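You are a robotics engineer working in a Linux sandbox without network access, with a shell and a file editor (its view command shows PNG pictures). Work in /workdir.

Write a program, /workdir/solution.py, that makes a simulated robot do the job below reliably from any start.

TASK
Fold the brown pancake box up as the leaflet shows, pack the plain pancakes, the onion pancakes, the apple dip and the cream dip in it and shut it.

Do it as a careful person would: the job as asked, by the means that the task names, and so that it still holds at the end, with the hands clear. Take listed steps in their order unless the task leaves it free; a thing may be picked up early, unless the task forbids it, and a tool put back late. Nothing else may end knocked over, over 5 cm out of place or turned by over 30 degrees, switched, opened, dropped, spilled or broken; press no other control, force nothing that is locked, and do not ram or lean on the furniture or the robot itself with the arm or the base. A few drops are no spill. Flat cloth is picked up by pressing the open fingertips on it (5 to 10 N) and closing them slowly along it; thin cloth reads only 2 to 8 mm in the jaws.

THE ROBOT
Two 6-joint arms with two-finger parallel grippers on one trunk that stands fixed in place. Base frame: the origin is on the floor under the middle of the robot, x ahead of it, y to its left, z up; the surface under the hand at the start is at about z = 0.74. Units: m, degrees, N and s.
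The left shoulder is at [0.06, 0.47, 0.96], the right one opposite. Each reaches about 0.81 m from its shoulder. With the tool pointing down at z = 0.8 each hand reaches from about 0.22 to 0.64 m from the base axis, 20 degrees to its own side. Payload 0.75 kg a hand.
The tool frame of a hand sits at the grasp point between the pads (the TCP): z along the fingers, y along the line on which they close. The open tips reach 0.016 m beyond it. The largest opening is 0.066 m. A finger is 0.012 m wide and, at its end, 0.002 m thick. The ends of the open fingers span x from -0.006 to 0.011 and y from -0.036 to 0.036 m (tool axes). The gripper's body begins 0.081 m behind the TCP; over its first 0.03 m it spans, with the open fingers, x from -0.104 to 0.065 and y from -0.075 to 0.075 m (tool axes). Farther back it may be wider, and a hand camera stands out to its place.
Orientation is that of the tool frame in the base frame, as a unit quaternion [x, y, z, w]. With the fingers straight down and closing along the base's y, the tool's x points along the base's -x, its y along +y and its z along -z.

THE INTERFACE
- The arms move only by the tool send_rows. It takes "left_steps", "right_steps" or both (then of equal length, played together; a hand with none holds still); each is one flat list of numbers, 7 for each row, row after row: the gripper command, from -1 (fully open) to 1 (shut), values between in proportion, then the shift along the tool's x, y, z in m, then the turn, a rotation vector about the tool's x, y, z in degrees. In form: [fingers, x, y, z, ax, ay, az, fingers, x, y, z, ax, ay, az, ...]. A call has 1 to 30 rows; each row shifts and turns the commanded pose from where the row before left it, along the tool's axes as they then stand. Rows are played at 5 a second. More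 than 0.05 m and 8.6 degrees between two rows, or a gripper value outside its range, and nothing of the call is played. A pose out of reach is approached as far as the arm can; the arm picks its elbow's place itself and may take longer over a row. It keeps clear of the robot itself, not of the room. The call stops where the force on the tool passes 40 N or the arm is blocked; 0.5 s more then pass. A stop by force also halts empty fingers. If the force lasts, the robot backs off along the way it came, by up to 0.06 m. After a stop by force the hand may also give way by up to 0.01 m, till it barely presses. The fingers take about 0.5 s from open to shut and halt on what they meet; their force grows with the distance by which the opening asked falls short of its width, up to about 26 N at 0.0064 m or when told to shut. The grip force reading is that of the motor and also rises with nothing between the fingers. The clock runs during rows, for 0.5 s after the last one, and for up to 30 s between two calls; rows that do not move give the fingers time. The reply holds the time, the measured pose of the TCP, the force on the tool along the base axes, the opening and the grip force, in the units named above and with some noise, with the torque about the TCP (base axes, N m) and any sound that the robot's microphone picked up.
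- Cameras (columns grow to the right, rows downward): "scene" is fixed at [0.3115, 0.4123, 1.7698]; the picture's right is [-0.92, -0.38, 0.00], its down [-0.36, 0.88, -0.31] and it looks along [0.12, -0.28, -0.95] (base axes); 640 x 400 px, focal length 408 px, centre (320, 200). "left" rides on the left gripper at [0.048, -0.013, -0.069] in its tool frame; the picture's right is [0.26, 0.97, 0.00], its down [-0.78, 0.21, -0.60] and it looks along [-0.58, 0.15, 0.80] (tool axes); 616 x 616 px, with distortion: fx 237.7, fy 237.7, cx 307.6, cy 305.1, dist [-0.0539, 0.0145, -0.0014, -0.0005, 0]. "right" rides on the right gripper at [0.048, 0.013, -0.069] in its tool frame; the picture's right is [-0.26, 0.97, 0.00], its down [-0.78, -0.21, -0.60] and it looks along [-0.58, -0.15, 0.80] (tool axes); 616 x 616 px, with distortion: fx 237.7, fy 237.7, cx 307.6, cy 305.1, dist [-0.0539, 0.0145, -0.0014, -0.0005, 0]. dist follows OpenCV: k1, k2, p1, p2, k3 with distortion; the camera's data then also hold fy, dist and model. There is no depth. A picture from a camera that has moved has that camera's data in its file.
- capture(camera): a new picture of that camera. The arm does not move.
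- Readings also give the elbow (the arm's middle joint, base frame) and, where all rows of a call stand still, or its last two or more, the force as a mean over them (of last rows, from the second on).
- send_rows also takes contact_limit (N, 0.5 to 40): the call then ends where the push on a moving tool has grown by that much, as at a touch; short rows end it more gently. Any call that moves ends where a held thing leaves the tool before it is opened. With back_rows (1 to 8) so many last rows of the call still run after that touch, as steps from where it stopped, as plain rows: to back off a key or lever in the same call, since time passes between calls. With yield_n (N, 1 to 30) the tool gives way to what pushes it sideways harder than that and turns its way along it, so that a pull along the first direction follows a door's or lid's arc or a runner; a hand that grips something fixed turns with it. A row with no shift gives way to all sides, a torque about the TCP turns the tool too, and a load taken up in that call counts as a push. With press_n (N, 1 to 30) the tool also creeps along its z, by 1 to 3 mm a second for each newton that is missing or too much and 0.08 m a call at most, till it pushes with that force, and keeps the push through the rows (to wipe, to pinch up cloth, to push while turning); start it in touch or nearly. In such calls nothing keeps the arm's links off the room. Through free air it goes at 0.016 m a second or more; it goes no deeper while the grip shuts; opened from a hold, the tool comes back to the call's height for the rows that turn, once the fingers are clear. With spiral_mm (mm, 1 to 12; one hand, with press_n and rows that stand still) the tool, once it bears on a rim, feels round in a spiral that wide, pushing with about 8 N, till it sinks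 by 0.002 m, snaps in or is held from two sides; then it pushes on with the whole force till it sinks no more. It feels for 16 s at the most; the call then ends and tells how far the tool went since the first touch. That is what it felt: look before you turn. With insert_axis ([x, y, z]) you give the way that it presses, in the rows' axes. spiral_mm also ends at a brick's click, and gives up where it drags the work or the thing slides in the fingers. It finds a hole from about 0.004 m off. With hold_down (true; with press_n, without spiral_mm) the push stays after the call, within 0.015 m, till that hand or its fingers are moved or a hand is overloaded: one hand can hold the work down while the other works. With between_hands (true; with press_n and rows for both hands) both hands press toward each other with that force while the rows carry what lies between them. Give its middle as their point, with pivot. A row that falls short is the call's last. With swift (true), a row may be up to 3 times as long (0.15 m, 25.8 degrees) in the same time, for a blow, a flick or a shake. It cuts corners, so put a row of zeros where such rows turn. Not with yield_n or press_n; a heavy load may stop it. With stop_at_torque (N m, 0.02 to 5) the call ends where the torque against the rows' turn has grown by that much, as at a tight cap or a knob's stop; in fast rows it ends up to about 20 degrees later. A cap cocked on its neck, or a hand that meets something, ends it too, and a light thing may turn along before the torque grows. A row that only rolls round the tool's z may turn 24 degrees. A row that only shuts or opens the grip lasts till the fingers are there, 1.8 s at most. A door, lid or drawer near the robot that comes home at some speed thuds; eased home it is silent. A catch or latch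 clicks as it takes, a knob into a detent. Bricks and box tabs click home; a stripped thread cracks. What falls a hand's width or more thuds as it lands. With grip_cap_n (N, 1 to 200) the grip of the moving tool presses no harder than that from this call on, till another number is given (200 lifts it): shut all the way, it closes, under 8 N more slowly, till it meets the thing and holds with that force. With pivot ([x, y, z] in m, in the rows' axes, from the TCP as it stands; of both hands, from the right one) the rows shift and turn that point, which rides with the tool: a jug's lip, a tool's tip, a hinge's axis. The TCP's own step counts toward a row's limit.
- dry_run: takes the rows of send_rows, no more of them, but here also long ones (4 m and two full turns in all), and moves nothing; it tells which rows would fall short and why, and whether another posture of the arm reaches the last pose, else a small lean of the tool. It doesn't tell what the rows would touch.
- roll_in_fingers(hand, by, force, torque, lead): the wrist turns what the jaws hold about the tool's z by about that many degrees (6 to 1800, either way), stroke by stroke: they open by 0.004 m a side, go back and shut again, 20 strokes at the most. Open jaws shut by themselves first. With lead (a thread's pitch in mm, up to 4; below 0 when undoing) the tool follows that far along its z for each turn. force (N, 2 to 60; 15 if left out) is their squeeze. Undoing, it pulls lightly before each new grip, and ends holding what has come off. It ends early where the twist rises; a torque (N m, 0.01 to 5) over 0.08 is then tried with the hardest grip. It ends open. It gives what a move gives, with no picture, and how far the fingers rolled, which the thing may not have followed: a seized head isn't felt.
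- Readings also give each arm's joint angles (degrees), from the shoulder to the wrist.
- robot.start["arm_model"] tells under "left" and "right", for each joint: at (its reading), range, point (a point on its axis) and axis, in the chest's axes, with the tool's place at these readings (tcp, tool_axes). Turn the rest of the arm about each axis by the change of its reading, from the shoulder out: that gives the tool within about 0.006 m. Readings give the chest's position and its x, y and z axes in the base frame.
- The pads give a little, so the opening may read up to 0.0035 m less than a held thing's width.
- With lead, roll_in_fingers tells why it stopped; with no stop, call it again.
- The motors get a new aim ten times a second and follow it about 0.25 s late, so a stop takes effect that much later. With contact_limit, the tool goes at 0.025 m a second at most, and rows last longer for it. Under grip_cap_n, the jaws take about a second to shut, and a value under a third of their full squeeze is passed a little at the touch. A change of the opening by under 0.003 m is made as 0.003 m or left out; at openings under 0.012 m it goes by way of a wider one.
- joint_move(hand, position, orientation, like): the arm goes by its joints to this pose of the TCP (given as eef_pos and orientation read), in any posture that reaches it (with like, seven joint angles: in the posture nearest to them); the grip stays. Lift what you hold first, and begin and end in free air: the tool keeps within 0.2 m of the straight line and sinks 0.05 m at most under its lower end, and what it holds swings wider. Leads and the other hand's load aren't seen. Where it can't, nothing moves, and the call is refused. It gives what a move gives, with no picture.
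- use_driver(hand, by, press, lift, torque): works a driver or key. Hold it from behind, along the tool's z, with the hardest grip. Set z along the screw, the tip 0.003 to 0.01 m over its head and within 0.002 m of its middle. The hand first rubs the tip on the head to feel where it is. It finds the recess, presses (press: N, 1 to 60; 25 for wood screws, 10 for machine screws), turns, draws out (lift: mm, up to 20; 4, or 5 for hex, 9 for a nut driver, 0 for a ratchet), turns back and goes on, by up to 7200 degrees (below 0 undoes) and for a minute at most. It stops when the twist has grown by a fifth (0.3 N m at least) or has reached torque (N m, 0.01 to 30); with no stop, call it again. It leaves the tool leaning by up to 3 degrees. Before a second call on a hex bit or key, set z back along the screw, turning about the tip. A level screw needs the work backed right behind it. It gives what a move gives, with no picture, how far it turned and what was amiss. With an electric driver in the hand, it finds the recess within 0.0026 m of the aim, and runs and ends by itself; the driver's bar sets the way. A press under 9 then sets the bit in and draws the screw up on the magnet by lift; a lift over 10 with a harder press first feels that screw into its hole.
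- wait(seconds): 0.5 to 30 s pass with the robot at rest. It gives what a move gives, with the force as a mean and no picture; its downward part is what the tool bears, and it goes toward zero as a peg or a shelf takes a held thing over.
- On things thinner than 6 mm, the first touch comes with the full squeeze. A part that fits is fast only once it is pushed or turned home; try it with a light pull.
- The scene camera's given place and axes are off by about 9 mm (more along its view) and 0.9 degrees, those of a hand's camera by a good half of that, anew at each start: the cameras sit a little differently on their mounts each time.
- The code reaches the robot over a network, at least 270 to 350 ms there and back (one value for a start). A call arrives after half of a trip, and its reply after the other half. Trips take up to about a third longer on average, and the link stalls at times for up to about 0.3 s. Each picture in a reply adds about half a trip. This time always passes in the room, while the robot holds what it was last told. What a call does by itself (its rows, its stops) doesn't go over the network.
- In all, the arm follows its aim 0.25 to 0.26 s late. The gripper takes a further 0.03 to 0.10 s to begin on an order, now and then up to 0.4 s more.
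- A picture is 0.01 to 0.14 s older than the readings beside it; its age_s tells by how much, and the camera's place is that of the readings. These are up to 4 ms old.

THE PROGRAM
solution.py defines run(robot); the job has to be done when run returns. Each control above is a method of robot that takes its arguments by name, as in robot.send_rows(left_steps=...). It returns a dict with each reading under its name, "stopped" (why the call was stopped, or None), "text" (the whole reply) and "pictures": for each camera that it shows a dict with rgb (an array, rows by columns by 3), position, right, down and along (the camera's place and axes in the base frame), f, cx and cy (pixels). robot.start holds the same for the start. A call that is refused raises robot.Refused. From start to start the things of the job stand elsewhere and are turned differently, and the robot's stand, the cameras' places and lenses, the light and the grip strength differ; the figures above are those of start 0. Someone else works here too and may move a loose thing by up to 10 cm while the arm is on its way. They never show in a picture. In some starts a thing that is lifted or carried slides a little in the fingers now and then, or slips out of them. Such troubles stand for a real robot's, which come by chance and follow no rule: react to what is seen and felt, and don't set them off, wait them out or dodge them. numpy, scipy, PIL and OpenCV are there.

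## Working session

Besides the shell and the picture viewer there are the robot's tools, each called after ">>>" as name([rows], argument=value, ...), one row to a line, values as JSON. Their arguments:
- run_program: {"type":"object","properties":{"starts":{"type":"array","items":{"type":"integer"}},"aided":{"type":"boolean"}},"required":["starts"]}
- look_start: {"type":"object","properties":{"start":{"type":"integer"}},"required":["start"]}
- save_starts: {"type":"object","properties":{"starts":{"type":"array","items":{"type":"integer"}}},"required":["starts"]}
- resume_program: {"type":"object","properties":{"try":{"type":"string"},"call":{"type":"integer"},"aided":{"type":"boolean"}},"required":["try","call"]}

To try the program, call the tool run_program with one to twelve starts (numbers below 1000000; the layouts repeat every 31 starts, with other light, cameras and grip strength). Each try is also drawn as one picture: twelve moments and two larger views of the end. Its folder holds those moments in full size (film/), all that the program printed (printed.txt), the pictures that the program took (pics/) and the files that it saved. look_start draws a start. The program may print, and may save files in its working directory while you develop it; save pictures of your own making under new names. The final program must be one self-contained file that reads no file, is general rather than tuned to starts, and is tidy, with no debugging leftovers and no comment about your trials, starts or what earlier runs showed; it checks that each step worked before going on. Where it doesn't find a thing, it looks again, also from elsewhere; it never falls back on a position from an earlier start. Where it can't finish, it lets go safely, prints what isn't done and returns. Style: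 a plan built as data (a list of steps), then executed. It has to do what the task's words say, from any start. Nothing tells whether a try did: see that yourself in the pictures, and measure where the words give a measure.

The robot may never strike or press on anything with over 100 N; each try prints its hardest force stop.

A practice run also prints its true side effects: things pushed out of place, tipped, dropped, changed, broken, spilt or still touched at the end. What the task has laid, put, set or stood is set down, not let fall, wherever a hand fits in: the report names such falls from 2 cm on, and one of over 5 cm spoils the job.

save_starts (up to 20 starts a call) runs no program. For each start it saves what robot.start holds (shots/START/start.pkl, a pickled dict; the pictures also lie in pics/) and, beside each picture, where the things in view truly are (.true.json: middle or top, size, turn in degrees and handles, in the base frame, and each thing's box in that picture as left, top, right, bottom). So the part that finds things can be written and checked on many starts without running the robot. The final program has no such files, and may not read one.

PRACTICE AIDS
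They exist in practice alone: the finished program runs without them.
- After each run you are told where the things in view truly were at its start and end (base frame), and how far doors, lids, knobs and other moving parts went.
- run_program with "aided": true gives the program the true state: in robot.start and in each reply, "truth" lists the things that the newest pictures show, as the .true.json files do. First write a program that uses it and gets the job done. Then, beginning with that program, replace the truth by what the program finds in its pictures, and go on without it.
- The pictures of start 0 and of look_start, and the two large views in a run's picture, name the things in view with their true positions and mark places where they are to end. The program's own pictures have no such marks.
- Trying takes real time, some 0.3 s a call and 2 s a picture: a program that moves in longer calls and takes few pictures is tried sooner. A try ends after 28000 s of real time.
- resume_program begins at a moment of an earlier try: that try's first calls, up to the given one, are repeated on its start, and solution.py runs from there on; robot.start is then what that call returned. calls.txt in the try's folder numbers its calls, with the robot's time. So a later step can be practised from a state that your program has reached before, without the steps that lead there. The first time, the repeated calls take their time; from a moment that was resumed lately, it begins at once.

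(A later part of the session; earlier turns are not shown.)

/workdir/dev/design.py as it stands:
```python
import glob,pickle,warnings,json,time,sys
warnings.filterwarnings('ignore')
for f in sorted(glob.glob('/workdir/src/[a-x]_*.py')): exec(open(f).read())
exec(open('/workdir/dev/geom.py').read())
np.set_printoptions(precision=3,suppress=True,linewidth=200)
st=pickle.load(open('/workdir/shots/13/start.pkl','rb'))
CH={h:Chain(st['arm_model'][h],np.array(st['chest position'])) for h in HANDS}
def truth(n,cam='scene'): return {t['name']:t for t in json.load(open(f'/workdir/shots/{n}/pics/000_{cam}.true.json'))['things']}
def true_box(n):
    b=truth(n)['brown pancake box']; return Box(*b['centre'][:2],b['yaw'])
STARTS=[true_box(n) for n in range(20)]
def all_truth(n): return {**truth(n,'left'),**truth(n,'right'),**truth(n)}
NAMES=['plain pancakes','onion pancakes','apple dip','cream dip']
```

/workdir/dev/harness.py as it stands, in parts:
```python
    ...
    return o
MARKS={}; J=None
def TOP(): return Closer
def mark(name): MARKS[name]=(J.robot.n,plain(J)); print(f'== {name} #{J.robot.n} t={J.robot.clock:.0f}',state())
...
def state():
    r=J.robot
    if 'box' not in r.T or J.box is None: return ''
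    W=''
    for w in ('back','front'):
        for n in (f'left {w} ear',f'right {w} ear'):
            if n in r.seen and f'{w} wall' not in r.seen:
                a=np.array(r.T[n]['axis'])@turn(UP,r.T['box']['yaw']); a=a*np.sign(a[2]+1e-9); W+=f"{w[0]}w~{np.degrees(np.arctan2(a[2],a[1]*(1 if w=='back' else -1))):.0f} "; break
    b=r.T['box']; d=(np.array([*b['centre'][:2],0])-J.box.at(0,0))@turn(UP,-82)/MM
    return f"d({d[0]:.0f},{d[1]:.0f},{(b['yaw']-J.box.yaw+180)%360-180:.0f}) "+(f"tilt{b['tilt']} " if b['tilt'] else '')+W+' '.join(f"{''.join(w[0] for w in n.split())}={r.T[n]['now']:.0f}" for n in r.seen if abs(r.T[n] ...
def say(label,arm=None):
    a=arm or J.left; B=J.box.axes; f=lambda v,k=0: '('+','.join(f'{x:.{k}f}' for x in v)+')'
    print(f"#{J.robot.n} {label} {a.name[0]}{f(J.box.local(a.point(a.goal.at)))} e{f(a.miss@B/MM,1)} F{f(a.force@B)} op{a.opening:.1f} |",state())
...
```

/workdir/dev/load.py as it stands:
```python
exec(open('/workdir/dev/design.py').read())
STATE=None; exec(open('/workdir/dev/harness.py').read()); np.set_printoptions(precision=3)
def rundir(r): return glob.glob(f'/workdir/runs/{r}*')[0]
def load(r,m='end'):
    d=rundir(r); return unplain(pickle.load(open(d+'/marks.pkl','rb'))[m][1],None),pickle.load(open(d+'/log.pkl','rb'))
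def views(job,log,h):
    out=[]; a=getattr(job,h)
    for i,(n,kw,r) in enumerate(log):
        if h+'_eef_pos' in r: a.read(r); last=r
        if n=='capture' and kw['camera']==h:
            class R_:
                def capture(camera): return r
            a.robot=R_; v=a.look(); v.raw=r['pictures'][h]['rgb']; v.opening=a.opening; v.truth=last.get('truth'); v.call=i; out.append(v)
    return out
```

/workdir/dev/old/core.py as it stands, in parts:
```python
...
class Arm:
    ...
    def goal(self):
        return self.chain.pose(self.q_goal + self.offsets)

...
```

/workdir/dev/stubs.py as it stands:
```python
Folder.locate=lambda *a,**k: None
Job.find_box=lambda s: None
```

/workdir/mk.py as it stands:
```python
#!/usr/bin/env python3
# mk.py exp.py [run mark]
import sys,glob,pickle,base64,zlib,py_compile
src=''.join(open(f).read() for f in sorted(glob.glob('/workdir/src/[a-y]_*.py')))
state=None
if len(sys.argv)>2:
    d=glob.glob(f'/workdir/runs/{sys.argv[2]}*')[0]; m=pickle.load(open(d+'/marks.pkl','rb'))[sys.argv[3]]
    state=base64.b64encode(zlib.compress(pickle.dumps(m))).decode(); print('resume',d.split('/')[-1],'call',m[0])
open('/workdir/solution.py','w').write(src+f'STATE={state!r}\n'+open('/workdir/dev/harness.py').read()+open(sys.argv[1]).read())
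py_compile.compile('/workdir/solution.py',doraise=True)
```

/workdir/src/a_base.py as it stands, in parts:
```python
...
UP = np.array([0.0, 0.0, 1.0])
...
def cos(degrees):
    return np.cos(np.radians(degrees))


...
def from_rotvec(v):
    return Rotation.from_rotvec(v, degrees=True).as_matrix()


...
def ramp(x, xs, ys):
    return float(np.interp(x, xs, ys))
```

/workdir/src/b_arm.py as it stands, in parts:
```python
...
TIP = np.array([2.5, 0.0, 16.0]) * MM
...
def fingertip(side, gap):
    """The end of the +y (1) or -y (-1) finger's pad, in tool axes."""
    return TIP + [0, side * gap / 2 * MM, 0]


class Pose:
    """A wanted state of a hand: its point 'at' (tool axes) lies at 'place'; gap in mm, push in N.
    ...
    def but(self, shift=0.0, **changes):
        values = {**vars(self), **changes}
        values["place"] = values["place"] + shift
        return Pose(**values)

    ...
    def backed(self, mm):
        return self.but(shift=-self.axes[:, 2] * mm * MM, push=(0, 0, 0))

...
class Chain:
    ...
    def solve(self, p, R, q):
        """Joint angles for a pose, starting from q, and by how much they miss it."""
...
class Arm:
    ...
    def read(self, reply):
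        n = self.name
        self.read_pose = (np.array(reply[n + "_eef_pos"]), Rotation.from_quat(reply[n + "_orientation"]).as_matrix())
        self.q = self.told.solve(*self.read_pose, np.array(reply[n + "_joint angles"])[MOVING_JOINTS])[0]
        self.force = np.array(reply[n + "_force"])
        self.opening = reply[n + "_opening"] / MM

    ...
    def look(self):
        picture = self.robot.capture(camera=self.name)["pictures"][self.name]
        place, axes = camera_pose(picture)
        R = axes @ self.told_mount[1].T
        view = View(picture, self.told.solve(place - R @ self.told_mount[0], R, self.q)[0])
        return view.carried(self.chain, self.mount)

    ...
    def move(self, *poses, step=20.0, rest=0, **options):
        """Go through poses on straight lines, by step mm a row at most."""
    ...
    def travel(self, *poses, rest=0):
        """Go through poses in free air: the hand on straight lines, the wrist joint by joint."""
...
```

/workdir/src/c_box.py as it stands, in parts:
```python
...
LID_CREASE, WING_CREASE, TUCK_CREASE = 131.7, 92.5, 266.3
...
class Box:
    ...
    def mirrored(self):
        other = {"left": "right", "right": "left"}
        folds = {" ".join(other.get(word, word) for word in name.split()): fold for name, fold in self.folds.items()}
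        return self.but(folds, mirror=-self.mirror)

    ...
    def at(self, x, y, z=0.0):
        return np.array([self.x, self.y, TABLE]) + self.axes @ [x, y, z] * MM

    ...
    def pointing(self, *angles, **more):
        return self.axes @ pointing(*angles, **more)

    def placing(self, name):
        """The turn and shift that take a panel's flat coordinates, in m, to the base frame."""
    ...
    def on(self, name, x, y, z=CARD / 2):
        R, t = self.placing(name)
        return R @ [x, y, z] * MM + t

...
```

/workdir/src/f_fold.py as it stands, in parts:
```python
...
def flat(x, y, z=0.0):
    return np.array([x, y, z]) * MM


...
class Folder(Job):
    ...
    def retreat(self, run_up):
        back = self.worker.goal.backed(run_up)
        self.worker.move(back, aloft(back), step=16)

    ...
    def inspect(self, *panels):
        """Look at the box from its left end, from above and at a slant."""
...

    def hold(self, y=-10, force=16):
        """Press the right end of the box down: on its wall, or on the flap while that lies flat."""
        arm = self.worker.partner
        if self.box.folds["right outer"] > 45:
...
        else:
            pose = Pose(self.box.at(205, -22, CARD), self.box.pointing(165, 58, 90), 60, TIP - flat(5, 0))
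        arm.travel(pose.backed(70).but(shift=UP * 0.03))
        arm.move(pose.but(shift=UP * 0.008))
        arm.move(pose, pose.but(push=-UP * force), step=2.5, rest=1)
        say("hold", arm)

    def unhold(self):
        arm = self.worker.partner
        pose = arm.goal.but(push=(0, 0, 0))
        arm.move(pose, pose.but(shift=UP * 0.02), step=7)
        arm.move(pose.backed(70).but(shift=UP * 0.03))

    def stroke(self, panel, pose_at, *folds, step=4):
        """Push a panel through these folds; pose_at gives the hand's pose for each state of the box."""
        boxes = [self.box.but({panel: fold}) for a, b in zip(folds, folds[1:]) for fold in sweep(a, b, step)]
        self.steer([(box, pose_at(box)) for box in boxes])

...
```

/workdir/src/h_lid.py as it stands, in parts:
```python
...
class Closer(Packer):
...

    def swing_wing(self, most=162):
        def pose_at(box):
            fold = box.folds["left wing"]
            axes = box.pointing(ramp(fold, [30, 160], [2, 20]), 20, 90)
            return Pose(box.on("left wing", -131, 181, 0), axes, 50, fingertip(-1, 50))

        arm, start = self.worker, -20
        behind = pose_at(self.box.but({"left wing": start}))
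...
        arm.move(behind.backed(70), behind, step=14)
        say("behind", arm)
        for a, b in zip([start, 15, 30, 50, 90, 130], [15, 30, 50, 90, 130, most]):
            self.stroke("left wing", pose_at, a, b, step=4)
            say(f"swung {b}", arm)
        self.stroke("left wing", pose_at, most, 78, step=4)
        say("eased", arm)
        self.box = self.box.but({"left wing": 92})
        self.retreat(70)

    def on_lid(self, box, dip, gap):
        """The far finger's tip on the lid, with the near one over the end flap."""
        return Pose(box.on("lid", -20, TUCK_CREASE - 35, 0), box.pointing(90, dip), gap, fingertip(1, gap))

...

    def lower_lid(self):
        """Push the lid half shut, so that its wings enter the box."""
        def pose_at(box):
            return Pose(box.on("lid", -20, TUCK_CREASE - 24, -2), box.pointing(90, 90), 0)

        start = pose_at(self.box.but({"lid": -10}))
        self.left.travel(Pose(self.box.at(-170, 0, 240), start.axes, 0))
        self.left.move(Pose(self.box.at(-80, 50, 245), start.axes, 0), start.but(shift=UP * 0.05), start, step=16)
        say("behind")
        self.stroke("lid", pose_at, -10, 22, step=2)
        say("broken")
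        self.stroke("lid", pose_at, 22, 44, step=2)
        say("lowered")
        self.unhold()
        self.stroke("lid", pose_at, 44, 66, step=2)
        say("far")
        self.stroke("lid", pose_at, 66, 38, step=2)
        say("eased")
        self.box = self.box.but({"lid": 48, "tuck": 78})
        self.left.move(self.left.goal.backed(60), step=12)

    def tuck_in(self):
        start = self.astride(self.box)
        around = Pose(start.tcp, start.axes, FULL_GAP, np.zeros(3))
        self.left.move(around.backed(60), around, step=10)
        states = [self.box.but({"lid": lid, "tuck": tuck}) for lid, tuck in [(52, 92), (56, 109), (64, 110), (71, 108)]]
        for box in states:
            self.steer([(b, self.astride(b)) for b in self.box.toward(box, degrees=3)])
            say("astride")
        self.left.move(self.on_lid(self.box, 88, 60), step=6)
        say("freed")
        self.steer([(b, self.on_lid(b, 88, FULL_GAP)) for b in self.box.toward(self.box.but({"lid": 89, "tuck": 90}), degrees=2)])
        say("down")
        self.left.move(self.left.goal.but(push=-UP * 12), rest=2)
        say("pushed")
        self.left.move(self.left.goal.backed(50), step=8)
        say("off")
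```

View /workdir/runs/049_start13/film.png

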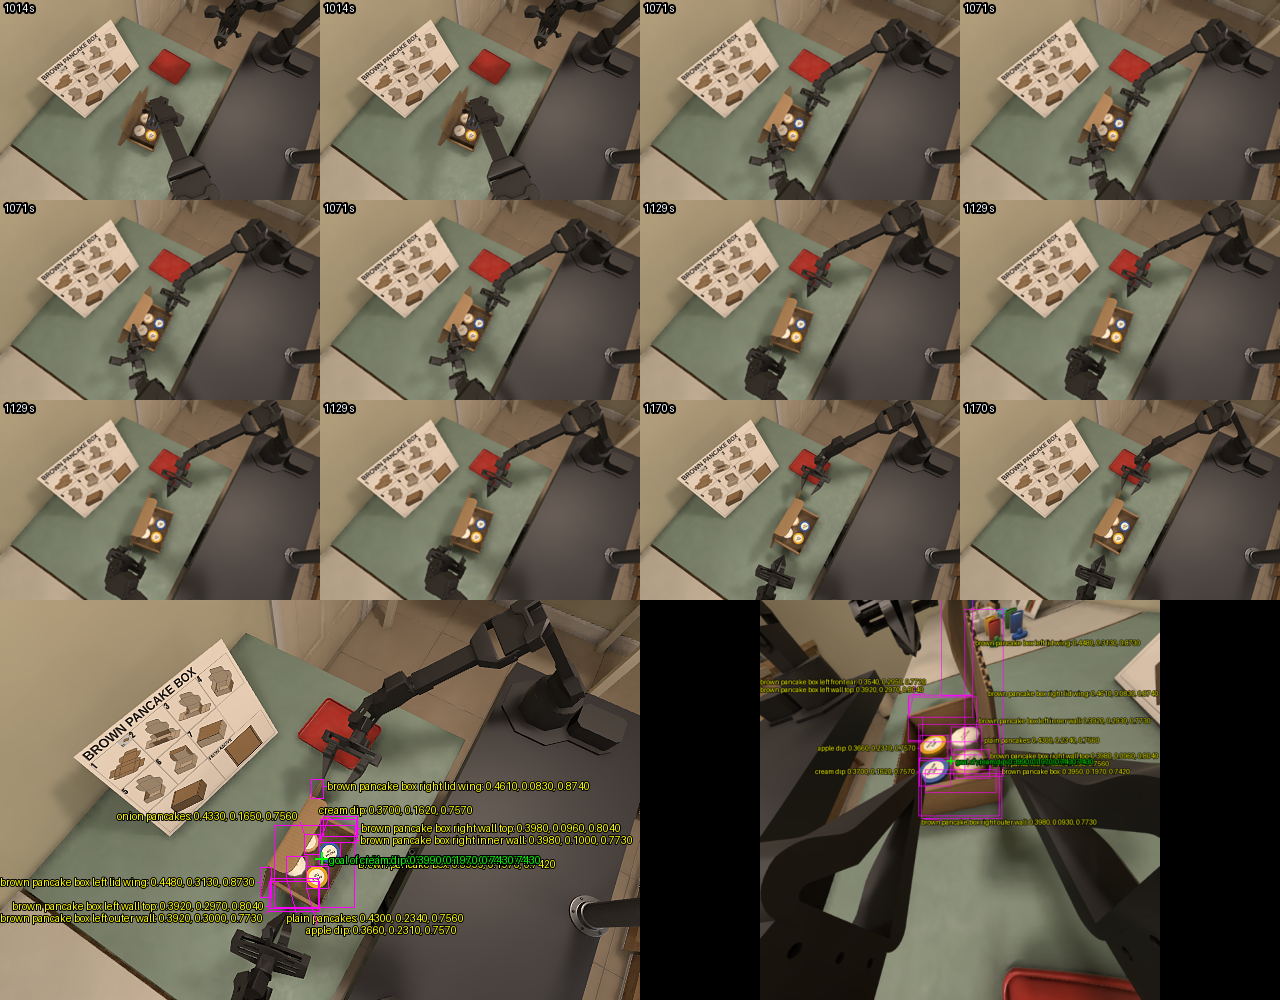

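```bash
cd /workdir && cat > dev/jerr.py <<'E'
# jerr.py baserun mark run hand first last : aim minus reading per joint
import sys; A=sys.argv[1:]
exec(open('/workdir/dev/load.py').read()); np.set_printoptions(precision=1)
job,_=load(A[0],A[1]); base=pickle.load(open(rundir(A[0])+'/marks.pkl','rb'))[A[1]][0]; _,log=load(A[2]); h=A[3]; a=getattr(job,h); p,R=a.aim
for i,(n,kw,r) in enumerate(log[1:],base+1):
    if n=='joint_move' and kw['hand']==h: p,R=np.array(kw['position']),Rotation.from_quat(kw['orientation']).as_matrix()
    for row in np.reshape(kw.get(h+'_steps',[]),(-1,7)): p=p+R@row[1:4]; R=R@from_rotvec(row[4:])
    if h+'_steps' in kw and int(A[4])<=i<=int(A[5]):
        a.read(r); q=a.told.solve(p,R,a.q)[0]; print(i,'q',a.q,'aim-q',q-a.q,'F',np.array(r[h+'_force']),'M',r[h+'_moment'])
E
python3 dev/jerr.py 048_start13 tuck 049 left 445 454; python3 dev/jerr.py 048_start13 tuck 049 right 464 473; python3 - <<'E'
exec(open('/workdir/dev/load.py').read())
_,log=load('049')
for i in (11,12,13,14,15,16,31,32,33,34):
    n,kw,r=log[i]
    print(435+i,[(t['name'][18:],t['centre'],t.get('now'),t.get('pivot'),t.get('handles')) for t in r.get('truth',[]) if 'wing' in t['name']],[ (t['centre'],t['tilt'],t['foot_top_z']) for t in r.get('truth',[]) if t['name']=='brown pancake box'])
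E
```

```text
445 q [-24.8  28.2 116.4  66.   81.6  29.2] aim-q [ 0.1 -0.  -0.7  0.8  0.2 -0.1] F [-6.4 -3.5  3.3] M [0.21, 0.05, 0.02]
446 q [-10.2  35.  108.6  77.   74.1  33. ] aim-q [ 0.2  0.3 -0.2  0.9 -0.2 -0.2] F [1.8 1.3 3.7] M [-0.13, 0.04, -0.23]
447 q [-11.1  33.  113.9  77.8  73.6  30. ] aim-q [ 0.2 -1.5  0.1  0.3 -0.1 -0.4] F [ 9.3  1.7 -8.5] M [-0.13, 0.05, -0.22]
448 q [-11.1  31.8 116.5  78.4  72.7  28.9] aim-q [ 0.8 -1.2 -0.1  0.3  0.3 -0.6] F [10.2  3.8 -9.5] M [-0.13, 0.07, -0.17]
449 q [-10.8  29.9 121.   82.4  70.5  26.7] aim-q [ 1.7 -1.3  0.3  0.5 -0.1 -0.8] F [10.4  4.6 -8.5] M [-0.12, 0.04, -0.13]
450 q [ -7.   27.1 127.9  93.4  65.2  22.6] aim-q [ 2.8 -1.3  0.4 -0.   0.2 -0.5] F [ 6.5  8.3 -6.5] M [-0.23, 0.0, -0.03]
451 q [ -1.5  26.  130.1 105.   60.7  20.7] aim-q [ 3.2 -0.9  0.2 -0.3  0.2 -0.5] F [ 7.2  9.2 -5.4] M [-0.12, -0.11, -0.05]
452 q [  3.   26.4 129.1 112.2  57.5  19.5] aim-q [ 2.1  0.3 -0.7 -0.5  0.3  0.8] F [-5.6  7.6  7.3] M [-0.15, -0.19, -0.13]
453 q [ -6.6  27.4 127.2  90.3  67.   22.8] aim-q [ 0.3  0.2 -1.1 -0.6  0.3  0.5] F [-4.4 -1.7  4.8] M [0.2, -0.03, 0.17]
454 q [-18.   23.2 127.4  78.3  72.8  26.3] aim-q [-0.  -1.2 -0.8  0.   0.4  0.3] F [ 0.3 -0.8 -6.8] M [0.19, 0.0, 0.19]
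464 q [31.9 46.6 79.7 85.2 58.3 57.1] aim-q [ 0.1 -1.1  0.5  0.6  0.6 -0.1] F [-2.9 -1.6  3.4] M [-0.19, -0.16, -0.14]
465 q [38.4 66.9 42.5 76.9 55.5 78.2] aim-q [-0.1 -0.4 -1.1  0.4  0.1 -0.1] F [-15.5 -13.4   4.5] M [0.15, 0.21, 0.24]
466 q [38.8 60.7 55.3 82.2 53.5 69.9] aim-q [ 0.4 -2.2 -0.6  0.   0.1  0.3] F [18.3 13.8 -8.9] M [-0.02, 0.07, 0.31]
467 q [39.2 59.2 58.5 83.8 52.3 67.8] aim-q [ 0.7 -2.3 -0.5 -0.2  0.4  0.4] F [18.3 13.5 -8.9] M [0.01, 0.05, 0.29]
468 q [40.2 56.8 63.5 87.5 48.4 64.8] aim-q [ 1.7 -2.6  0.2  0.5 -0.1  0.1] F [18.  10.4 -9.1] M [0.02, 0.04, 0.29]
469 q [43.6 54.9 67.1 95.  40.  61.9] aim-q [ 2.7 -2.  -0.2  0.1 -0.   0. ] F [11.   3.9 -4.5] M [0.05, 0.02, 0.23]
470 q [47.5 57.2 62.3 97.3 31.9 64.5] aim-q [ 2.2 -0.7 -0.4  0.3  0.2  0.1] F [ -7.  -14.2   5. ] M [0.16, 0.11, 0.2]
471 q [49.  60.5 55.4 95.  27.  70.7] aim-q [ 1.9 -0.7 -0.4 -0.1 -0.1 -0.3] F [ -9.9 -17.8   7.6] M [0.27, 0.19, 0.26]
472 q [44.6 54.8 67.3 93.5 42.6 61.8] aim-q [ 0.1 -1.8 -0.5 -0.4  0.2  0.7] F [ 2.1  2.  -2.9] M [-0.05, -0.01, -0.32]
473 q [39.2 44.6 83.  94.9 47.8 55.1] aim-q [-0.2 -2.  -0.3 -0.   0.2  0.1] F [11.3  9.5 -7.7] M [-0.01, 0.0, -0.2]
446 [('left lid wing', [0.491, 0.319, 0.874], 1.1, [0.492, 0.296, 0.87], [[0.489, 0.342, 0.889]]), ('right lid wing', [0.505, 0.088, 0.874], 0.2, [0.503, 0.112, 0.87], [[0.507, 0.066, 0.889]])] [([0.426, 0.2, 0.741], 0, [0.74, 0.743])]
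447 [('left lid wing', [0.483, 0.319, 0.874], 4.4, [0.486, 0.295, 0.87], [[0.479, 0.341, 0.889]]), ('right lid wing', [0.498, 0.088, 0.874], 0.2, [0.497, 0.112, 0.87], [[0.499, 0.066, 0.889]])] [([0.426, 0.2, 0.741], 0, [0.74, 0.743])]
448 [('left lid wing', [0.475, 0.318, 0.873], 11.3, [0.481, 0.295, 0.87], [[0.467, 0.339, 0.887]]), ('right lid wing', [0.493, 0.088, 0.873], 0.2, [0.492, 0.111, 0.87], [[0.493, 0.065, 0.888]])] [([0.426, 0.2, 0.742], 0, [0.74, 0.743])]
449 [('left lid wing', [0.469, 0.317, 0.872], 20.1, [0.479, 0.295, 0.87], [[0.459, 0.337, 0.886]]), ('right lid wing', [0.492, 0.088, 0.873], 0.2, [0.491, 0.112, 0.87], [[0.491, 0.066, 0.888]])] [([0.426, 0.2, 0.742], 0, [0.74, 0.743])]
450 [('left lid wing', [0.461, 0.312, 0.871], 38.2, [0.477, 0.295, 0.87], [[0.444, 0.329, 0.884]]), ('right lid wing', [0.49, 0.088, 0.873], 0.2, [0.489, 0.111, 0.869], [[0.489, 0.065, 0.888]])] [([0.426, 0.2, 0.742], 0, [0.74, 0.744])]
451 [('left lid wing', [0.461, 0.316, 0.87], 19.4, [0.471, 0.295, 0.868], [[0.449, 0.337, 0.882]]), ('right lid wing', [0.483, 0.087, 0.872], 0.2, [0.483, 0.111, 0.868], [[0.481, 0.065, 0.886]])] [([0.426, 0.2, 0.742], 0, [0.74, 0.743])]
466 [('right lid wing', [0.494, 0.099, 0.874], 4.9, [0.491, 0.123, 0.87], [[0.495, 0.077, 0.888]]), ('left lid wing', [0.446, 0.324, 0.873], 16.8, [0.458, 0.304, 0.87], [[0.435, 0.344, 0.888]])] [([0.412, 0.201, 0.741], 0, [0.74, 0.743])]
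467 [('right lid wing', [0.489, 0.098, 0.873], 7.8, [0.488, 0.122, 0.87], [[0.489, 0.075, 0.888]]), ('left lid wing', [0.445, 0.324, 0.873], 16.8, [0.456, 0.303, 0.87], [[0.433, 0.343, 0.887]])] [([0.411, 0.201, 0.741], 0, [0.74, 0.743])]
468 [('right lid wing', [0.486, 0.098, 0.873], 10.3, [0.487, 0.121, 0.87], [[0.485, 0.075, 0.888]]), ('left lid wing', [0.443, 0.323, 0.873], 16.8, [0.454, 0.302, 0.87], [[0.432, 0.343, 0.887]])] [([0.411, 0.201, 0.742], 0, [0.74, 0.743])]
469 [('right lid wing', [0.481, 0.097, 0.872], 10.5, [0.482, 0.12, 0.87], [[0.479, 0.074, 0.887]]), ('left lid wing', [0.439, 0.323, 0.872], 16.8, [0.45, 0.302, 0.869], [[0.427, 0.342, 0.886]])] [([0.41, 0.201, 0.742], 0, [0.74, 0.743])]
```

```bash
cd /workdir && python3 - <<'E'
s=open('src/h_lid.py').read()
a=s.index('    def swing_wing'); b=s.index('    def on_lid')
s=s[:a]+'''    def swing_wing(self, most=166):
        wing, arm = "left wing", self.worker

        def pushing(folds, forces):
            def pose_at(box):
                fold = box.folds[wing]
                force = ramp(fold, folds, forces)
                box = box.but({"lid": box.folds["lid"] + force * max(cos(fold), 0)})
                return Pose(box.on(wing, -132, 181, 0), box.pointing(16, 20, 90), 50, fingertip(-1, 50),
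                            box.placing(wing)[0][:, 2] * force)
            return pose_at

        over, back = pushing([0, 12, 40], [0, 7, 6]), pushing([92, most], [0, 6])
        behind = over(self.box.but({wing: -25}))
        arm.travel(behind.backed(70).but(shift=self.box.axes @ flat(-20, -50)))
        arm.move(behind.backed(70).but(shift=self.box.axes @ flat(0, 20)), behind, step=14)
        say("behind", arm)
        for a, b in zip([-25, 15, 30, 50, 90, 130], [15, 30, 50, 90, 130, most]):
            self.stroke(wing, over, a, b, step=4)
            say(f"swung {b}", arm)
        self.stroke(wing, back, most, 78, step=4)
        say("eased", arm)
        self.box = self.box.but({wing: 92})
        self.retreat(70)

'''+s[b:]
open('src/h_lid.py','w').write(s)
s=open('dev/harness.py').read()
s=s.replace("for n in r.seen if abs(r.T[n].get('now',0))>1.5)","for n in sorted(r.seen) if abs(r.T[n].get('now',0))>1.5 and not any(w in n for w in HIDE))").replace("MARKS={}; J=None","MARKS={}; J=None; HIDE=[]")
open('dev/harness.py','w').write(s)
E
cat > ex/o.py <<'E'
HIDE[:]=['ear','wall']
def main(j):
    j.swing_wing(); mark('lw')
    j.unhold(); j.inspect('left wing'); j.box=j.box.mirrored(); j.hold(-12,24); j.swing_wing(); j.unhold(); j.box=j.box.mirrored(); mark('rw')
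E
sed -i '3i\    j.box=j.box.but({"front wall":89.6,"back wall":89.6,"tuck":65}); j.unhold(); j.inspect("tuck","lid"); j.hold(-12,24); mark("held")' ex/o.py
V=1 python3 dev/mock.py ex/o.py 048_start13 tuck 2>&1 | cut -c1-220 | grep '!\|TROUBLE\|behind';  ./mk.py ex/o.py 048_start13 tuck
```

```text
behind [ -9.  31. 120.  93.  65.  27.] [-121.   64.  113.]
  ! l swing_wing:41/stroke:168 lid:2(finger@9/10) left wing:2(finger@9/10)
  ! l swing_wing:43/stroke:168 lid:2(finger@0/23) left wing:2(finger@0/23)
behind [ 43.  54.  69. 102.  33.  59.] [-121.   64.  113.]
  ! r swing_wing:41/stroke:168 lid:2(finger@9/10) left wing:2(finger@9/10)
  ! r swing_wing:43/stroke:168 lid:2(finger@0/23) left wing:2(finger@0/23)
resume 048_start13 call 435
```

```bash
cd /workdir && sed -i 's/box.pointing(16, 20, 90), 50/box.pointing(ramp(fold, [100, 160], [16, 23]), 18, 90), 50/' src/h_lid.py; V=1 python3 dev/mock.py ex/o.py 048_start13 tuck 2>&1 | cut -c1-220 | grep '!\|TROUBLE\|166';  ./mk.py ex/o.py 048_start13 tuck
```

```text
  ! l swing_wing:41/stroke:168 lid:7(finger@9/10) left wing:7(finger@9/10)
swung 166 [  6.  28. 130. 118.  59.  17.] [-45.  36. 114.]
  ! l swing_wing:43/stroke:168 lid:7(finger@0/23) left wing:7(finger@0/23)
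  ! r swing_wing:41/stroke:168 lid:7(finger@9/10) left wing:7(finger@9/10) Q5 19
swung 166 [ 53.  59.  60. 118.  19.  51.] [-45.  36. 114.]
  ! r swing_wing:43/stroke:168 lid:7(finger@0/23) left wing:7(finger@0/23) Q5 19
resume 048_start13 call 435
```

>>> resume_program(try="048_start13", call=435, aided=true)

```text
start 13: the program ran to its end; ended at 1172 s after 40 calls; force stops 0; side effects: none; picture: runs/050_start13/film.png
truly, at the start (base frame, m): brown pancake box middle [0.341, 0.166, 0.741], turned -86.0 degrees; plain pancakes middle [0.478, -0.209, 0.757], turned 86.0 degrees; brown pancake box inside top [0.345, 0.166, 0.743], turned -86.0 degrees; onion pancakes middle [0.578, -0.133, 0.757], turned 86.0 degrees; apple dip middle [0.483, -0.127, 0.757], turned 86.0 degrees; cream dip middle [0.573, -0.215, 0.757], turned 86.0 degrees; brown pancake box right front ear middle [0.251, 0.028, 0.741], turned to -0.0 degrees (shut 90.0, open 0.0); brown pancake box front wall middle [0.241, 0.159, 0.741], turned to 0.0 degrees (shut 90.0, open 0.0); brown pancake box right outer wall middle [0.35, 0.031, 0.741], turned to 0.0 degrees (shut 90.0, open 0.0); brown pancake box right wall top middle [0.352, -0.004, 0.741], turned to 0.0 degrees (shut 90.0, open 0.0); small red tray middle [0.528, -0.171, 0.746], turned 86.0 degrees; brown pancake box right inner wall middle [0.355, -0.038, 0.741], turned to 0.0 degrees (shut 90.0, open 0.0); brown pancake box right back ear middle [0.449, 0.042, 0.741], turned to 0.0 degrees (shut 90.0, open 0.0); brown pancake box back wall middle [0.441, 0.172, 0.741], turned to -0.0 degrees (shut 90.0, open 0.0); brown pancake box left front ear middle [0.233, 0.29, 0.741], turned to -0.0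 degrees (shut 90.0, open 0.0); brown pancake box left outer wall middle [0.332, 0.3, 0.741], turned to 0.0 degrees (shut 90.0, open 0.0)
truly, at the end (base frame, m): brown pancake box middle [0.425, 0.2, 0.742], turned -87.0 degrees; plain pancakes middle [0.459, 0.238, 0.756], turned 59.0 degrees; brown pancake box inside top [0.429, 0.2, 0.743], turned -87.0 degrees; onion pancakes middle [0.463, 0.169, 0.756], turned 59.0 degrees; apple dip middle [0.395, 0.234, 0.757], turned 52.0 degrees; cream dip middle [0.4, 0.164, 0.757], turned 62.0 degrees; brown pancake box left lid wing middle [0.469, 0.296, 0.875], turned to 85.4 degrees (shut 90.0, open 0.0); brown pancake box left wall top middle [0.42, 0.3, 0.804], turned to 94.9 degrees (shut 90.0, open 0.0); brown pancake box right lid wing middle [0.478, 0.11, 0.875], turned to 89.7 degrees (shut 90.0, open 0.0); brown pancake box right wall top middle [0.429, 0.1, 0.804], turned to 93.1 degrees (shut 90.0, open 0.0); brown pancake box left outer wall middle [0.419, 0.303, 0.773], turned to 89.6 degrees (shut 90.0, open 0.0); brown pancake box right outer wall middle [0.43, 0.096, 0.773], turned to 89.6 degrees (shut 90.0, open 0.0); brown pancake box left inner wall middle [0.42, 0.296, 0.773], turned to 84.5 degrees (shut 90.0, open 0.0); brown pancake box right inner wall middle [0.429, 0.103, 0.773], turned to 86.2 degrees (shut 90.0, open 0.0); brown pancake box left front ear middle [0.382, 0.298, 0.772], turned to 89.6 degrees (shut 90.0, open 0.0); brown pancake box right front ear middle [0.391, 0.098, 0.772], turned to 89.6 degrees (shut 90.0, open 0.0)
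truly, parts that move: brown pancake box right front ear turns from 90 (shut) to 0 (open) degrees: -0 at the start, -0 to 90 on the way, 89.6 at the end; brown pancake box front wall turns from 90 (shut) to 0 (open) degrees: 0 at the start, 0 to 89.7 on the way, 89.7 at the end; brown pancake box right outer wall turns from 90 (shut) to 0 (open) degrees: 0 at the start, 0 to 90.4 on the way, 89.6 at the end; brown pancake box right wall top turns from 90 (shut) to 0 (open) degrees: 0 at the start, 0 to 94.8 on the way, 93.1 at the end; brown pancake box right inner wall turns from 90 (shut) to 0 (open) degrees: 0 at the start, 0 to 86.2 on the way, 86.2 at the end; brown pancake box right back ear turns from 90 (shut) to 0 (open) degrees: 0 at the start, 0 to 90 on the way, 89.6 at the end; brown pancake box back wall turns from 90 (shut) to 0 (open) degrees: -0 at the start, -0 to 89.3 on the way, 89.3 at the end; brown pancake box left front ear turns from 90 (shut) to 0 (open) degrees: -0 at the start, -0 to 89.6 on the way, 89.6 at the end
locate [-1.33 -0.53 -0.56  0.    0.08] [0.18 0.15 0.13 8.   0.36] 159 {'tuck': 65, 'lid': 0}
#441 looked l(-201,-22,121) e(-0.6,-1.5,1.3) F(1,1,4) op65.9 | d(6,4,-1) bw~89 fw~89 
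#444 hold r(85,-13,61) e(-1.3,-1.1,-2.3) F(2,-1,29) op0.0 | d(6,4,-1) 
== held #444 t=1096 d(6,4,-1) 
#446 behind l(-129,87,116) e(-0.9,-1.2,2.5) F(-1,3,4) op50.0 | d(6,4,-1) bw~89 fw~89 
#447 swung 15 l(-130,50,112) e(1.5,-4.9,-0.5) F(-3,9,-7) op50.8 | d(6,4,-1) bw~91 fw~89 llw=15
#448 swung 30 l(-126,40,110) e(1.9,-6.1,-1.4) F(-4,8,-10) op50.8 | d(6,4,-1) bw~91 fw~89 llw=31
#449 swung 50 l(-117,33,111) e(1.9,-4.7,-1.0) F(-5,9,-11) op50.5 | d(6,4,-1) bw~91 fw~89 llw=52
#450 swung 90 l(-88,25,113) e(5.6,-5.5,-0.8) F(-3,1,-8) op50.0 | d(6,4,0) bw~91 fw~89 llw=101
#451 swung 130 l(-67,39,118) e(1.2,0.2,4.3) F(-3,-4,-2) op49.8 | d(6,4,-1) bw~89 fw~89 llw=132
#452 swung 166 l(-57,63,117) e(-3.0,4.0,3.2) F(-3,-8,4) op49.6 | d(6,4,-1) bw~87 fw~89 llw=160 l=-6
#453 eased l(-103,29,115) e(-1.0,-2.3,1.2) F(1,-5,4) op50.0 | d(6,4,-1) bw~89 fw~89 llw=85
== lw #454 t=1124 d(6,4,-1) bw~89 llw=85
locate [ 0.05  0.49  0.26 -1.31] [0.2  0.16 0.19 6.88] 164 {'left wing': 91}
#460 looked l(-202,-19,122) e(-2.2,-0.2,2.1) F(0,1,3) op65.9 | d(6,4,-1) fw~89 llw=85
#463 hold l(87,-14,61) e(1.2,-1.8,-2.4) F(-3,-1,21) op0.0 | d(6,4,-1) bw~89 llw=85
#465 behind r(-127,87,113) e(0.4,-1.2,-0.6) F(-10,-11,5) op50.4 | d(6,4,-1) bw~89 fw~89 llw=85
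#466 swung 15 r(-127,49,110) e(4.0,-6.5,-2.6) F(5,10,-7) op51.2 | d(6,4,-1) bw~91 fw~89 llw=85 rlw=22
#467 swung 30 r(-121,38,108) e(6.3,-8.5,-3.9) F(6,15,-10) op51.2 | d(6,3,-1) bw~91 fw~89 llw=85 rlw=40
#468 swung 50 r(-115,32,108) e(3.8,-5.3,-4.1) F(5,12,-9) op51.1 | d(7,3,-1) bw~91 fw~89 llw=85 rlw=54
#469 swung 90 r(-85,16,113) e(9.3,-14.0,-0.5) F(-12,-9,5) op50.4 | d(6,2,-1) bw~91 fw~89 llw=85 rlw=105
#470 swung 130 r(-68,40,115) e(0.1,1.9,1.3) F(-13,-9,6) op50.3 | d(6,2,-1) bw~89 fw~89 llw=85 rlw=134
#471 swung 166 r(-62,69,113) e(-7.2,10.6,-0.8) F(-11,-11,6) op49.8 | d(6,2,-1) bw~87 fw~89 llw=85 l=-7 rlw=170
#472 eased r(-101,31,111) e(1.0,-0.2,-2.5) F(12,10,-9) op50.4 | d(6,3,-1) bw~89 fw~89 llw=85 rlw=90
== rw #475 t=1172 d(6,3,-1) fw~89 llw=85 rlw=90
== end #475 t=1172 d(6,3,-1) fw~89 llw=85 rlw=90
```

```bash
cd /workdir
python3 - <<'E'
s=open('src/h_lid.py').read()
s=s.replace('force * max(cos(fold), 0)','1.2 * force * cos(fold)')
a=s.index('    def lower_lid'); b=s.index('    def tuck_in')
s=s[:a]+'''    def lower_lid(self):
        """Push the lid half shut, so that its wings enter the box."""
        def pushing(folds, forces):
            def pose_at(box):
                push = box.placing("lid")[0][:, 2] * ramp(box.folds["lid"], folds, forces)
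                return Pose(box.on("lid", -20, TUCK_CREASE - 24, -2), box.pointing(90, 90), 0, push=push)
            return pose_at

        over, back = pushing([-3, 10, 30], [0, 4, 3]), pushing([38, 66], [0, 3])
        start = over(self.box.but({"lid": -10}))
        self.left.travel(Pose(self.box.at(-170, 0, 240), start.axes, 0))
        self.left.move(Pose(self.box.at(-80, 50, 245), start.axes, 0), start.but(shift=UP * 0.05), start, step=16)
        say("behind")
        self.stroke("lid", over, -10, 22, step=2)
        say("broken")
        self.stroke("lid", over, 22, 31, step=2)
        say("entering")
        self.stroke("lid", over, 31, 40, step=2)
        say("lowered")
        self.unhold()
        self.stroke("lid", over, 40, 66, step=2)
        say("far")
        self.stroke("lid", back, 66, 30, step=2)
        say("eased")
        self.box = self.box.but({"lid": 42, "tuck": 68})
        self.left.move(self.left.goal.backed(60), step=12)

'''+s[b:]
s=s.replace("[(52, 92), (56, 109), (64, 110), (71, 108)]","[(48, 80), (52, 95), (56, 110), (64, 110), (71, 108)]")
open('src/h_lid.py','w').write(s)
E
cat > ex/o.py <<'E'
HIDE[:]=['ear','wall']
def main(j):
    j.hold(-30,26); j.lower_lid(); mark('low'); j.tuck_in(); mark('shut')
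E
V=1 python3 dev/mock.py ex/o.py 050_start13 rw 2>&1 | cut -c1-220 | grep '!\|TROUBLE\|166';  ./mk.py ex/o.py 050_start13 rw
```

```text
  ! l lower_lid:70/stroke:168 tuck:3(finger@0/17)
resume 050_start13 call 475
```

>>> resume_program(try="050_start13", call=475, aided=true)

```text
start 13: the program ran to its end; ended at 1233 s after 23 calls; force stops 0; side effects: none; picture: runs/051_start13/film.png
truly, at the start (base frame, m): brown pancake box middle [0.341, 0.166, 0.741], turned -86.0 degrees; plain pancakes middle [0.478, -0.209, 0.757], turned 86.0 degrees; brown pancake box inside top [0.345, 0.166, 0.743], turned -86.0 degrees; onion pancakes middle [0.578, -0.133, 0.757], turned 86.0 degrees; apple dip middle [0.483, -0.127, 0.757], turned 86.0 degrees; cream dip middle [0.573, -0.215, 0.757], turned 86.0 degrees; brown pancake box right front ear middle [0.251, 0.028, 0.741], turned to -0.0 degrees (shut 90.0, open 0.0); brown pancake box front wall middle [0.241, 0.159, 0.741], turned to 0.0 degrees (shut 90.0, open 0.0); brown pancake box right outer wall middle [0.35, 0.031, 0.741], turned to 0.0 degrees (shut 90.0, open 0.0); brown pancake box right wall top middle [0.352, -0.004, 0.741], turned to 0.0 degrees (shut 90.0, open 0.0); small red tray middle [0.528, -0.171, 0.746], turned 86.0 degrees; brown pancake box right inner wall middle [0.355, -0.038, 0.741], turned to 0.0 degrees (shut 90.0, open 0.0); brown pancake box right back ear middle [0.449, 0.042, 0.741], turned to 0.0 degrees (shut 90.0, open 0.0); brown pancake box back wall middle [0.441, 0.172, 0.741], turned to -0.0 degrees (shut 90.0, open 0.0); brown pancake box left front ear middle [0.233, 0.29, 0.741], turned to -0.0 degrees (shut 90.0, open 0.0); brown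 pancake box left outer wall middle [0.332, 0.3, 0.741], turned to 0.0 degrees (shut 90.0, open 0.0)
truly, at the end (base frame, m): brown pancake box middle [0.325, 0.187, 0.741], turned -56.0 degrees; plain pancakes middle [0.338, 0.238, 0.756], turned 90.0 degrees; onion pancakes middle [0.378, 0.179, 0.756], turned 90.0 degrees; apple dip middle [0.285, 0.203, 0.756], turned 83.0 degrees; cream dip middle [0.327, 0.144, 0.756], turned 93.0 degrees; brown pancake box lid middle [0.337, 0.195, 0.845], turned to 51.4 degrees (shut 90.0, open 0.0); brown pancake box right lid wing middle [0.375, 0.11, 0.828], turned to 89.6 degrees (shut 90.0, open 0.0); brown pancake box back wall middle [0.382, 0.225, 0.773], turned to 91.2 degrees (shut 90.0, open 0.0); brown pancake box right wall top middle [0.381, 0.104, 0.804], turned to 93.4 degrees (shut 90.0, open 0.0); brown pancake box tuck flap middle [0.27, 0.151, 0.879], turned to 53.0 degrees (shut 90.0, open 0.0); brown pancake box left lid wing middle [0.272, 0.264, 0.828], turned to 88.0 degrees (shut 90.0, open 0.0); brown pancake box left wall top middle [0.27, 0.271, 0.804], turned to 94.7 degrees (shut 90.0, open 0.0); brown pancake box right outer wall middle [0.383, 0.101, 0.773], turned to 89.6 degrees (shut 90.0, open 0.0); brown pancake box right inner wall middle [0.379, 0.107, 0.773], turned to 85.9 degrees (shut 90.0, open 0.0); brown pancake box right back ear middle [0.412, 0.125, 0.771], turned to 89.6 degrees (shut 90.0, open 0.0); brown pancake box left inner wall middle [0.272, 0.268, 0.773], turned to 84.6 degrees (shut 90.0, open 0.0)
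truly, parts that move: brown pancake box right front ear turns from 90 (shut) to 0 (open) degrees: -0 at the start, -0 to -0 on the way, -0 at the end; brown pancake box front wall turns from 90 (shut) to 0 (open) degrees: 0 at the start, 0 to 89.7 on the way, 89.7 at the end; brown pancake box right outer wall turns from 90 (shut) to 0 (open) degrees: 0 at the start, 0 to 90.4 on the way, 89.6 at the end; brown pancake box right wall top turns from 90 (shut) to 0 (open) degrees: 0 at the start, 0 to 94.8 on the way, 93.4 at the end; brown pancake box right inner wall turns from 90 (shut) to 0 (open) degrees: 0 at the start, 0 to 86.2 on the way, 85.9 at the end; brown pancake box right back ear turns from 90 (shut) to 0 (open) degrees: 0 at the start, 0 to 90 on the way, 89.6 at the end; brown pancake box back wall turns from 90 (shut) to 0 (open) degrees: -0 at the start, -0 to 91.2 on the way, 91.2 at the end; brown pancake box left front ear turns from 90 (shut) to 0 (open) degrees: -0 at the start, -0 to 89.6 on the way, 89.6 at the end
#478 hold r(86,-28,61) e(-0.3,2.2,-2.2) F(3,-2,30) op0.0 | d(6,3,-1) bw~89 llw=85 rlw=90
#480 behind l(-20,94,175) e(0.2,0.7,2.5) F(-0,0,4) op0.0 | d(6,3,-1) llw=85 rlw=90 tf=65
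#481 broken l(-18,31,169) e(1.7,-1.0,0.5) F(9,15,-1) op0.0 | d(6,3,-1) llw=85 l=19 rlw=90 tf=65
#482 entering l(-19,15,162) e(1.1,-1.2,1.3) F(9,13,-0) op0.0 | d(6,2,-1) llw=85 l=27 rlw=90 tf=65
#483 lowered l(-20,1,154) e(0.2,-0.7,1.9) F(8,12,0) op0.0 | d(6,2,-1) bw~91 llw=86 l=36 rlw=90 tf=65
#486 far l(-20,-29,115) e(0.3,0.9,2.3) F(0,3,6) op0.0 | d(9,-61,18) llw=85 l=28 rlw=90 tf=64
#487 eased l(-21,17,162) e(-0.8,-0.9,0.3) F(-6,-8,-0) op0.0 | d(10,-65,20) llw=85 l=18 rlw=90 tf=64
== low #488 t=1212 d(10,-65,20) llw=85 l=18 rlw=90 tf=64
#490 astride l(-22,-1,137) e(-1.7,2.0,4.1) F(6,10,0) op55.3 | d(10,-65,20) llw=85 l=33 rlw=90 tf=64
#491 astride l(-21,-6,133) e(-1.0,1.9,5.7) F(6,8,1) op48.6 | d(10,-65,20) llw=86 l=38 rlw=90 tf=64
#492 astride l(-21,-10,125) e(-0.9,1.7,3.3) F(7,8,-2) op42.0 | d(10,-65,20) llw=88 l=44 rlw=90 tf=64
#493 astride l(-19,-18,115) e(0.9,0.9,5.5) F(1,1,8) op41.9 | d(10,-65,20) llw=88 l=58 rlw=90 tf=64
#494 astride l(-17,-24,103) e(2.9,0.2,3.8) F(1,-1,8) op41.9 | d(10,-65,20) llw=89 l=76 rlw=90 tf=64
#495 freed l(-23,-23,100) e(-3.4,0.5,1.8) F(-6,-6,1) op59.4 | d(7,-92,29) llw=88 l=52 rlw=90 tf=64
#496 down l(-17,-31,72) e(3.1,-0.7,3.7) F(2,1,8) op65.9 | d(8,-94,29) llw=89 l=85 rlw=90
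#497 pushed l(-17,-32,70) e(2.6,-1.5,1.5) F(2,2,15) op65.2 | d(8,-95,29) llw=89 l=86 rlw=90
#498 off l(-21,-33,118) e(-0.6,-0.8,0.4) F(1,1,-7) op65.9 | d(5,-97,30) llw=88 l=51 rlw=90 tf=53
== shut #498 t=1233 d(5,-97,30) llw=88 l=51 rlw=90 tf=53
== end #498 t=1233 d(5,-97,30) llw=88 l=51 rlw=90 tf=53
```

```bash
cd /workdir && python3 - <<'E'
s=open('src/f_fold.py').read()
s=s.replace("def hold(self, y=-10, force=16):","def hold(self, x=86, y=-10, force=16, roll=90):")
s=s.replace("pose = Pose(self.box.at(86, y, 63), self.box.pointing(178, 35, 90), 0, TIP - flat(5, 0))","pose = Pose(self.box.at(x, y, 63 + 3 * (x > 95)), self.box.pointing(178, 35 + 10 * (x > 95), roll), 0, TIP - flat(5 * (roll == 90), 2 * (roll == 0)))")
open('src/f_fold.py','w').write(s)
s=open('src/h_lid.py').read()
s=s.replace('''        self.stroke("lid", over, 22, 31, step=2)
        say("entering")
        self.stroke("lid", over, 31, 40, step=2)
        say("lowered")
        self.unhold()
        self.stroke("lid", over, 40, 66, step=2)
''','''        self.stroke("lid", over, 22, 50, step=2)
        say("lowered")
        self.stroke("lid", over, 50, 68, step=2)
''').replace("back, 66, 30","back, 68, 32").replace("pushing([38, 66]","pushing([38, 68]").replace('"lid": 42, "tuck": 68','"lid": 40, "tuck": 68')
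open('src/h_lid.py','w').write(s)
E
cat > ex/o.py <<'E'
HIDE[:]=['ear','wall']
def main(j):
    j.hold(101.5,-15,24,0); j.right.look(); j.lower_lid(); mark('low'); j.tuck_in(); mark('shut')
E
V=1 python3 dev/mock.py ex/o.py 050_start13 rw 2>&1 | cut -c1-220 | grep '!\|TROUBLE\|hold';  ./mk.py ex/o.py 050_start13 rw
```

```text
hold [50. 55. 60. 47. 39. 15.] [100. -15.  67.]
  ! l lower_lid:70/stroke:168 tuck:3(finger@0/17)
resume 050_start13 call 475
```

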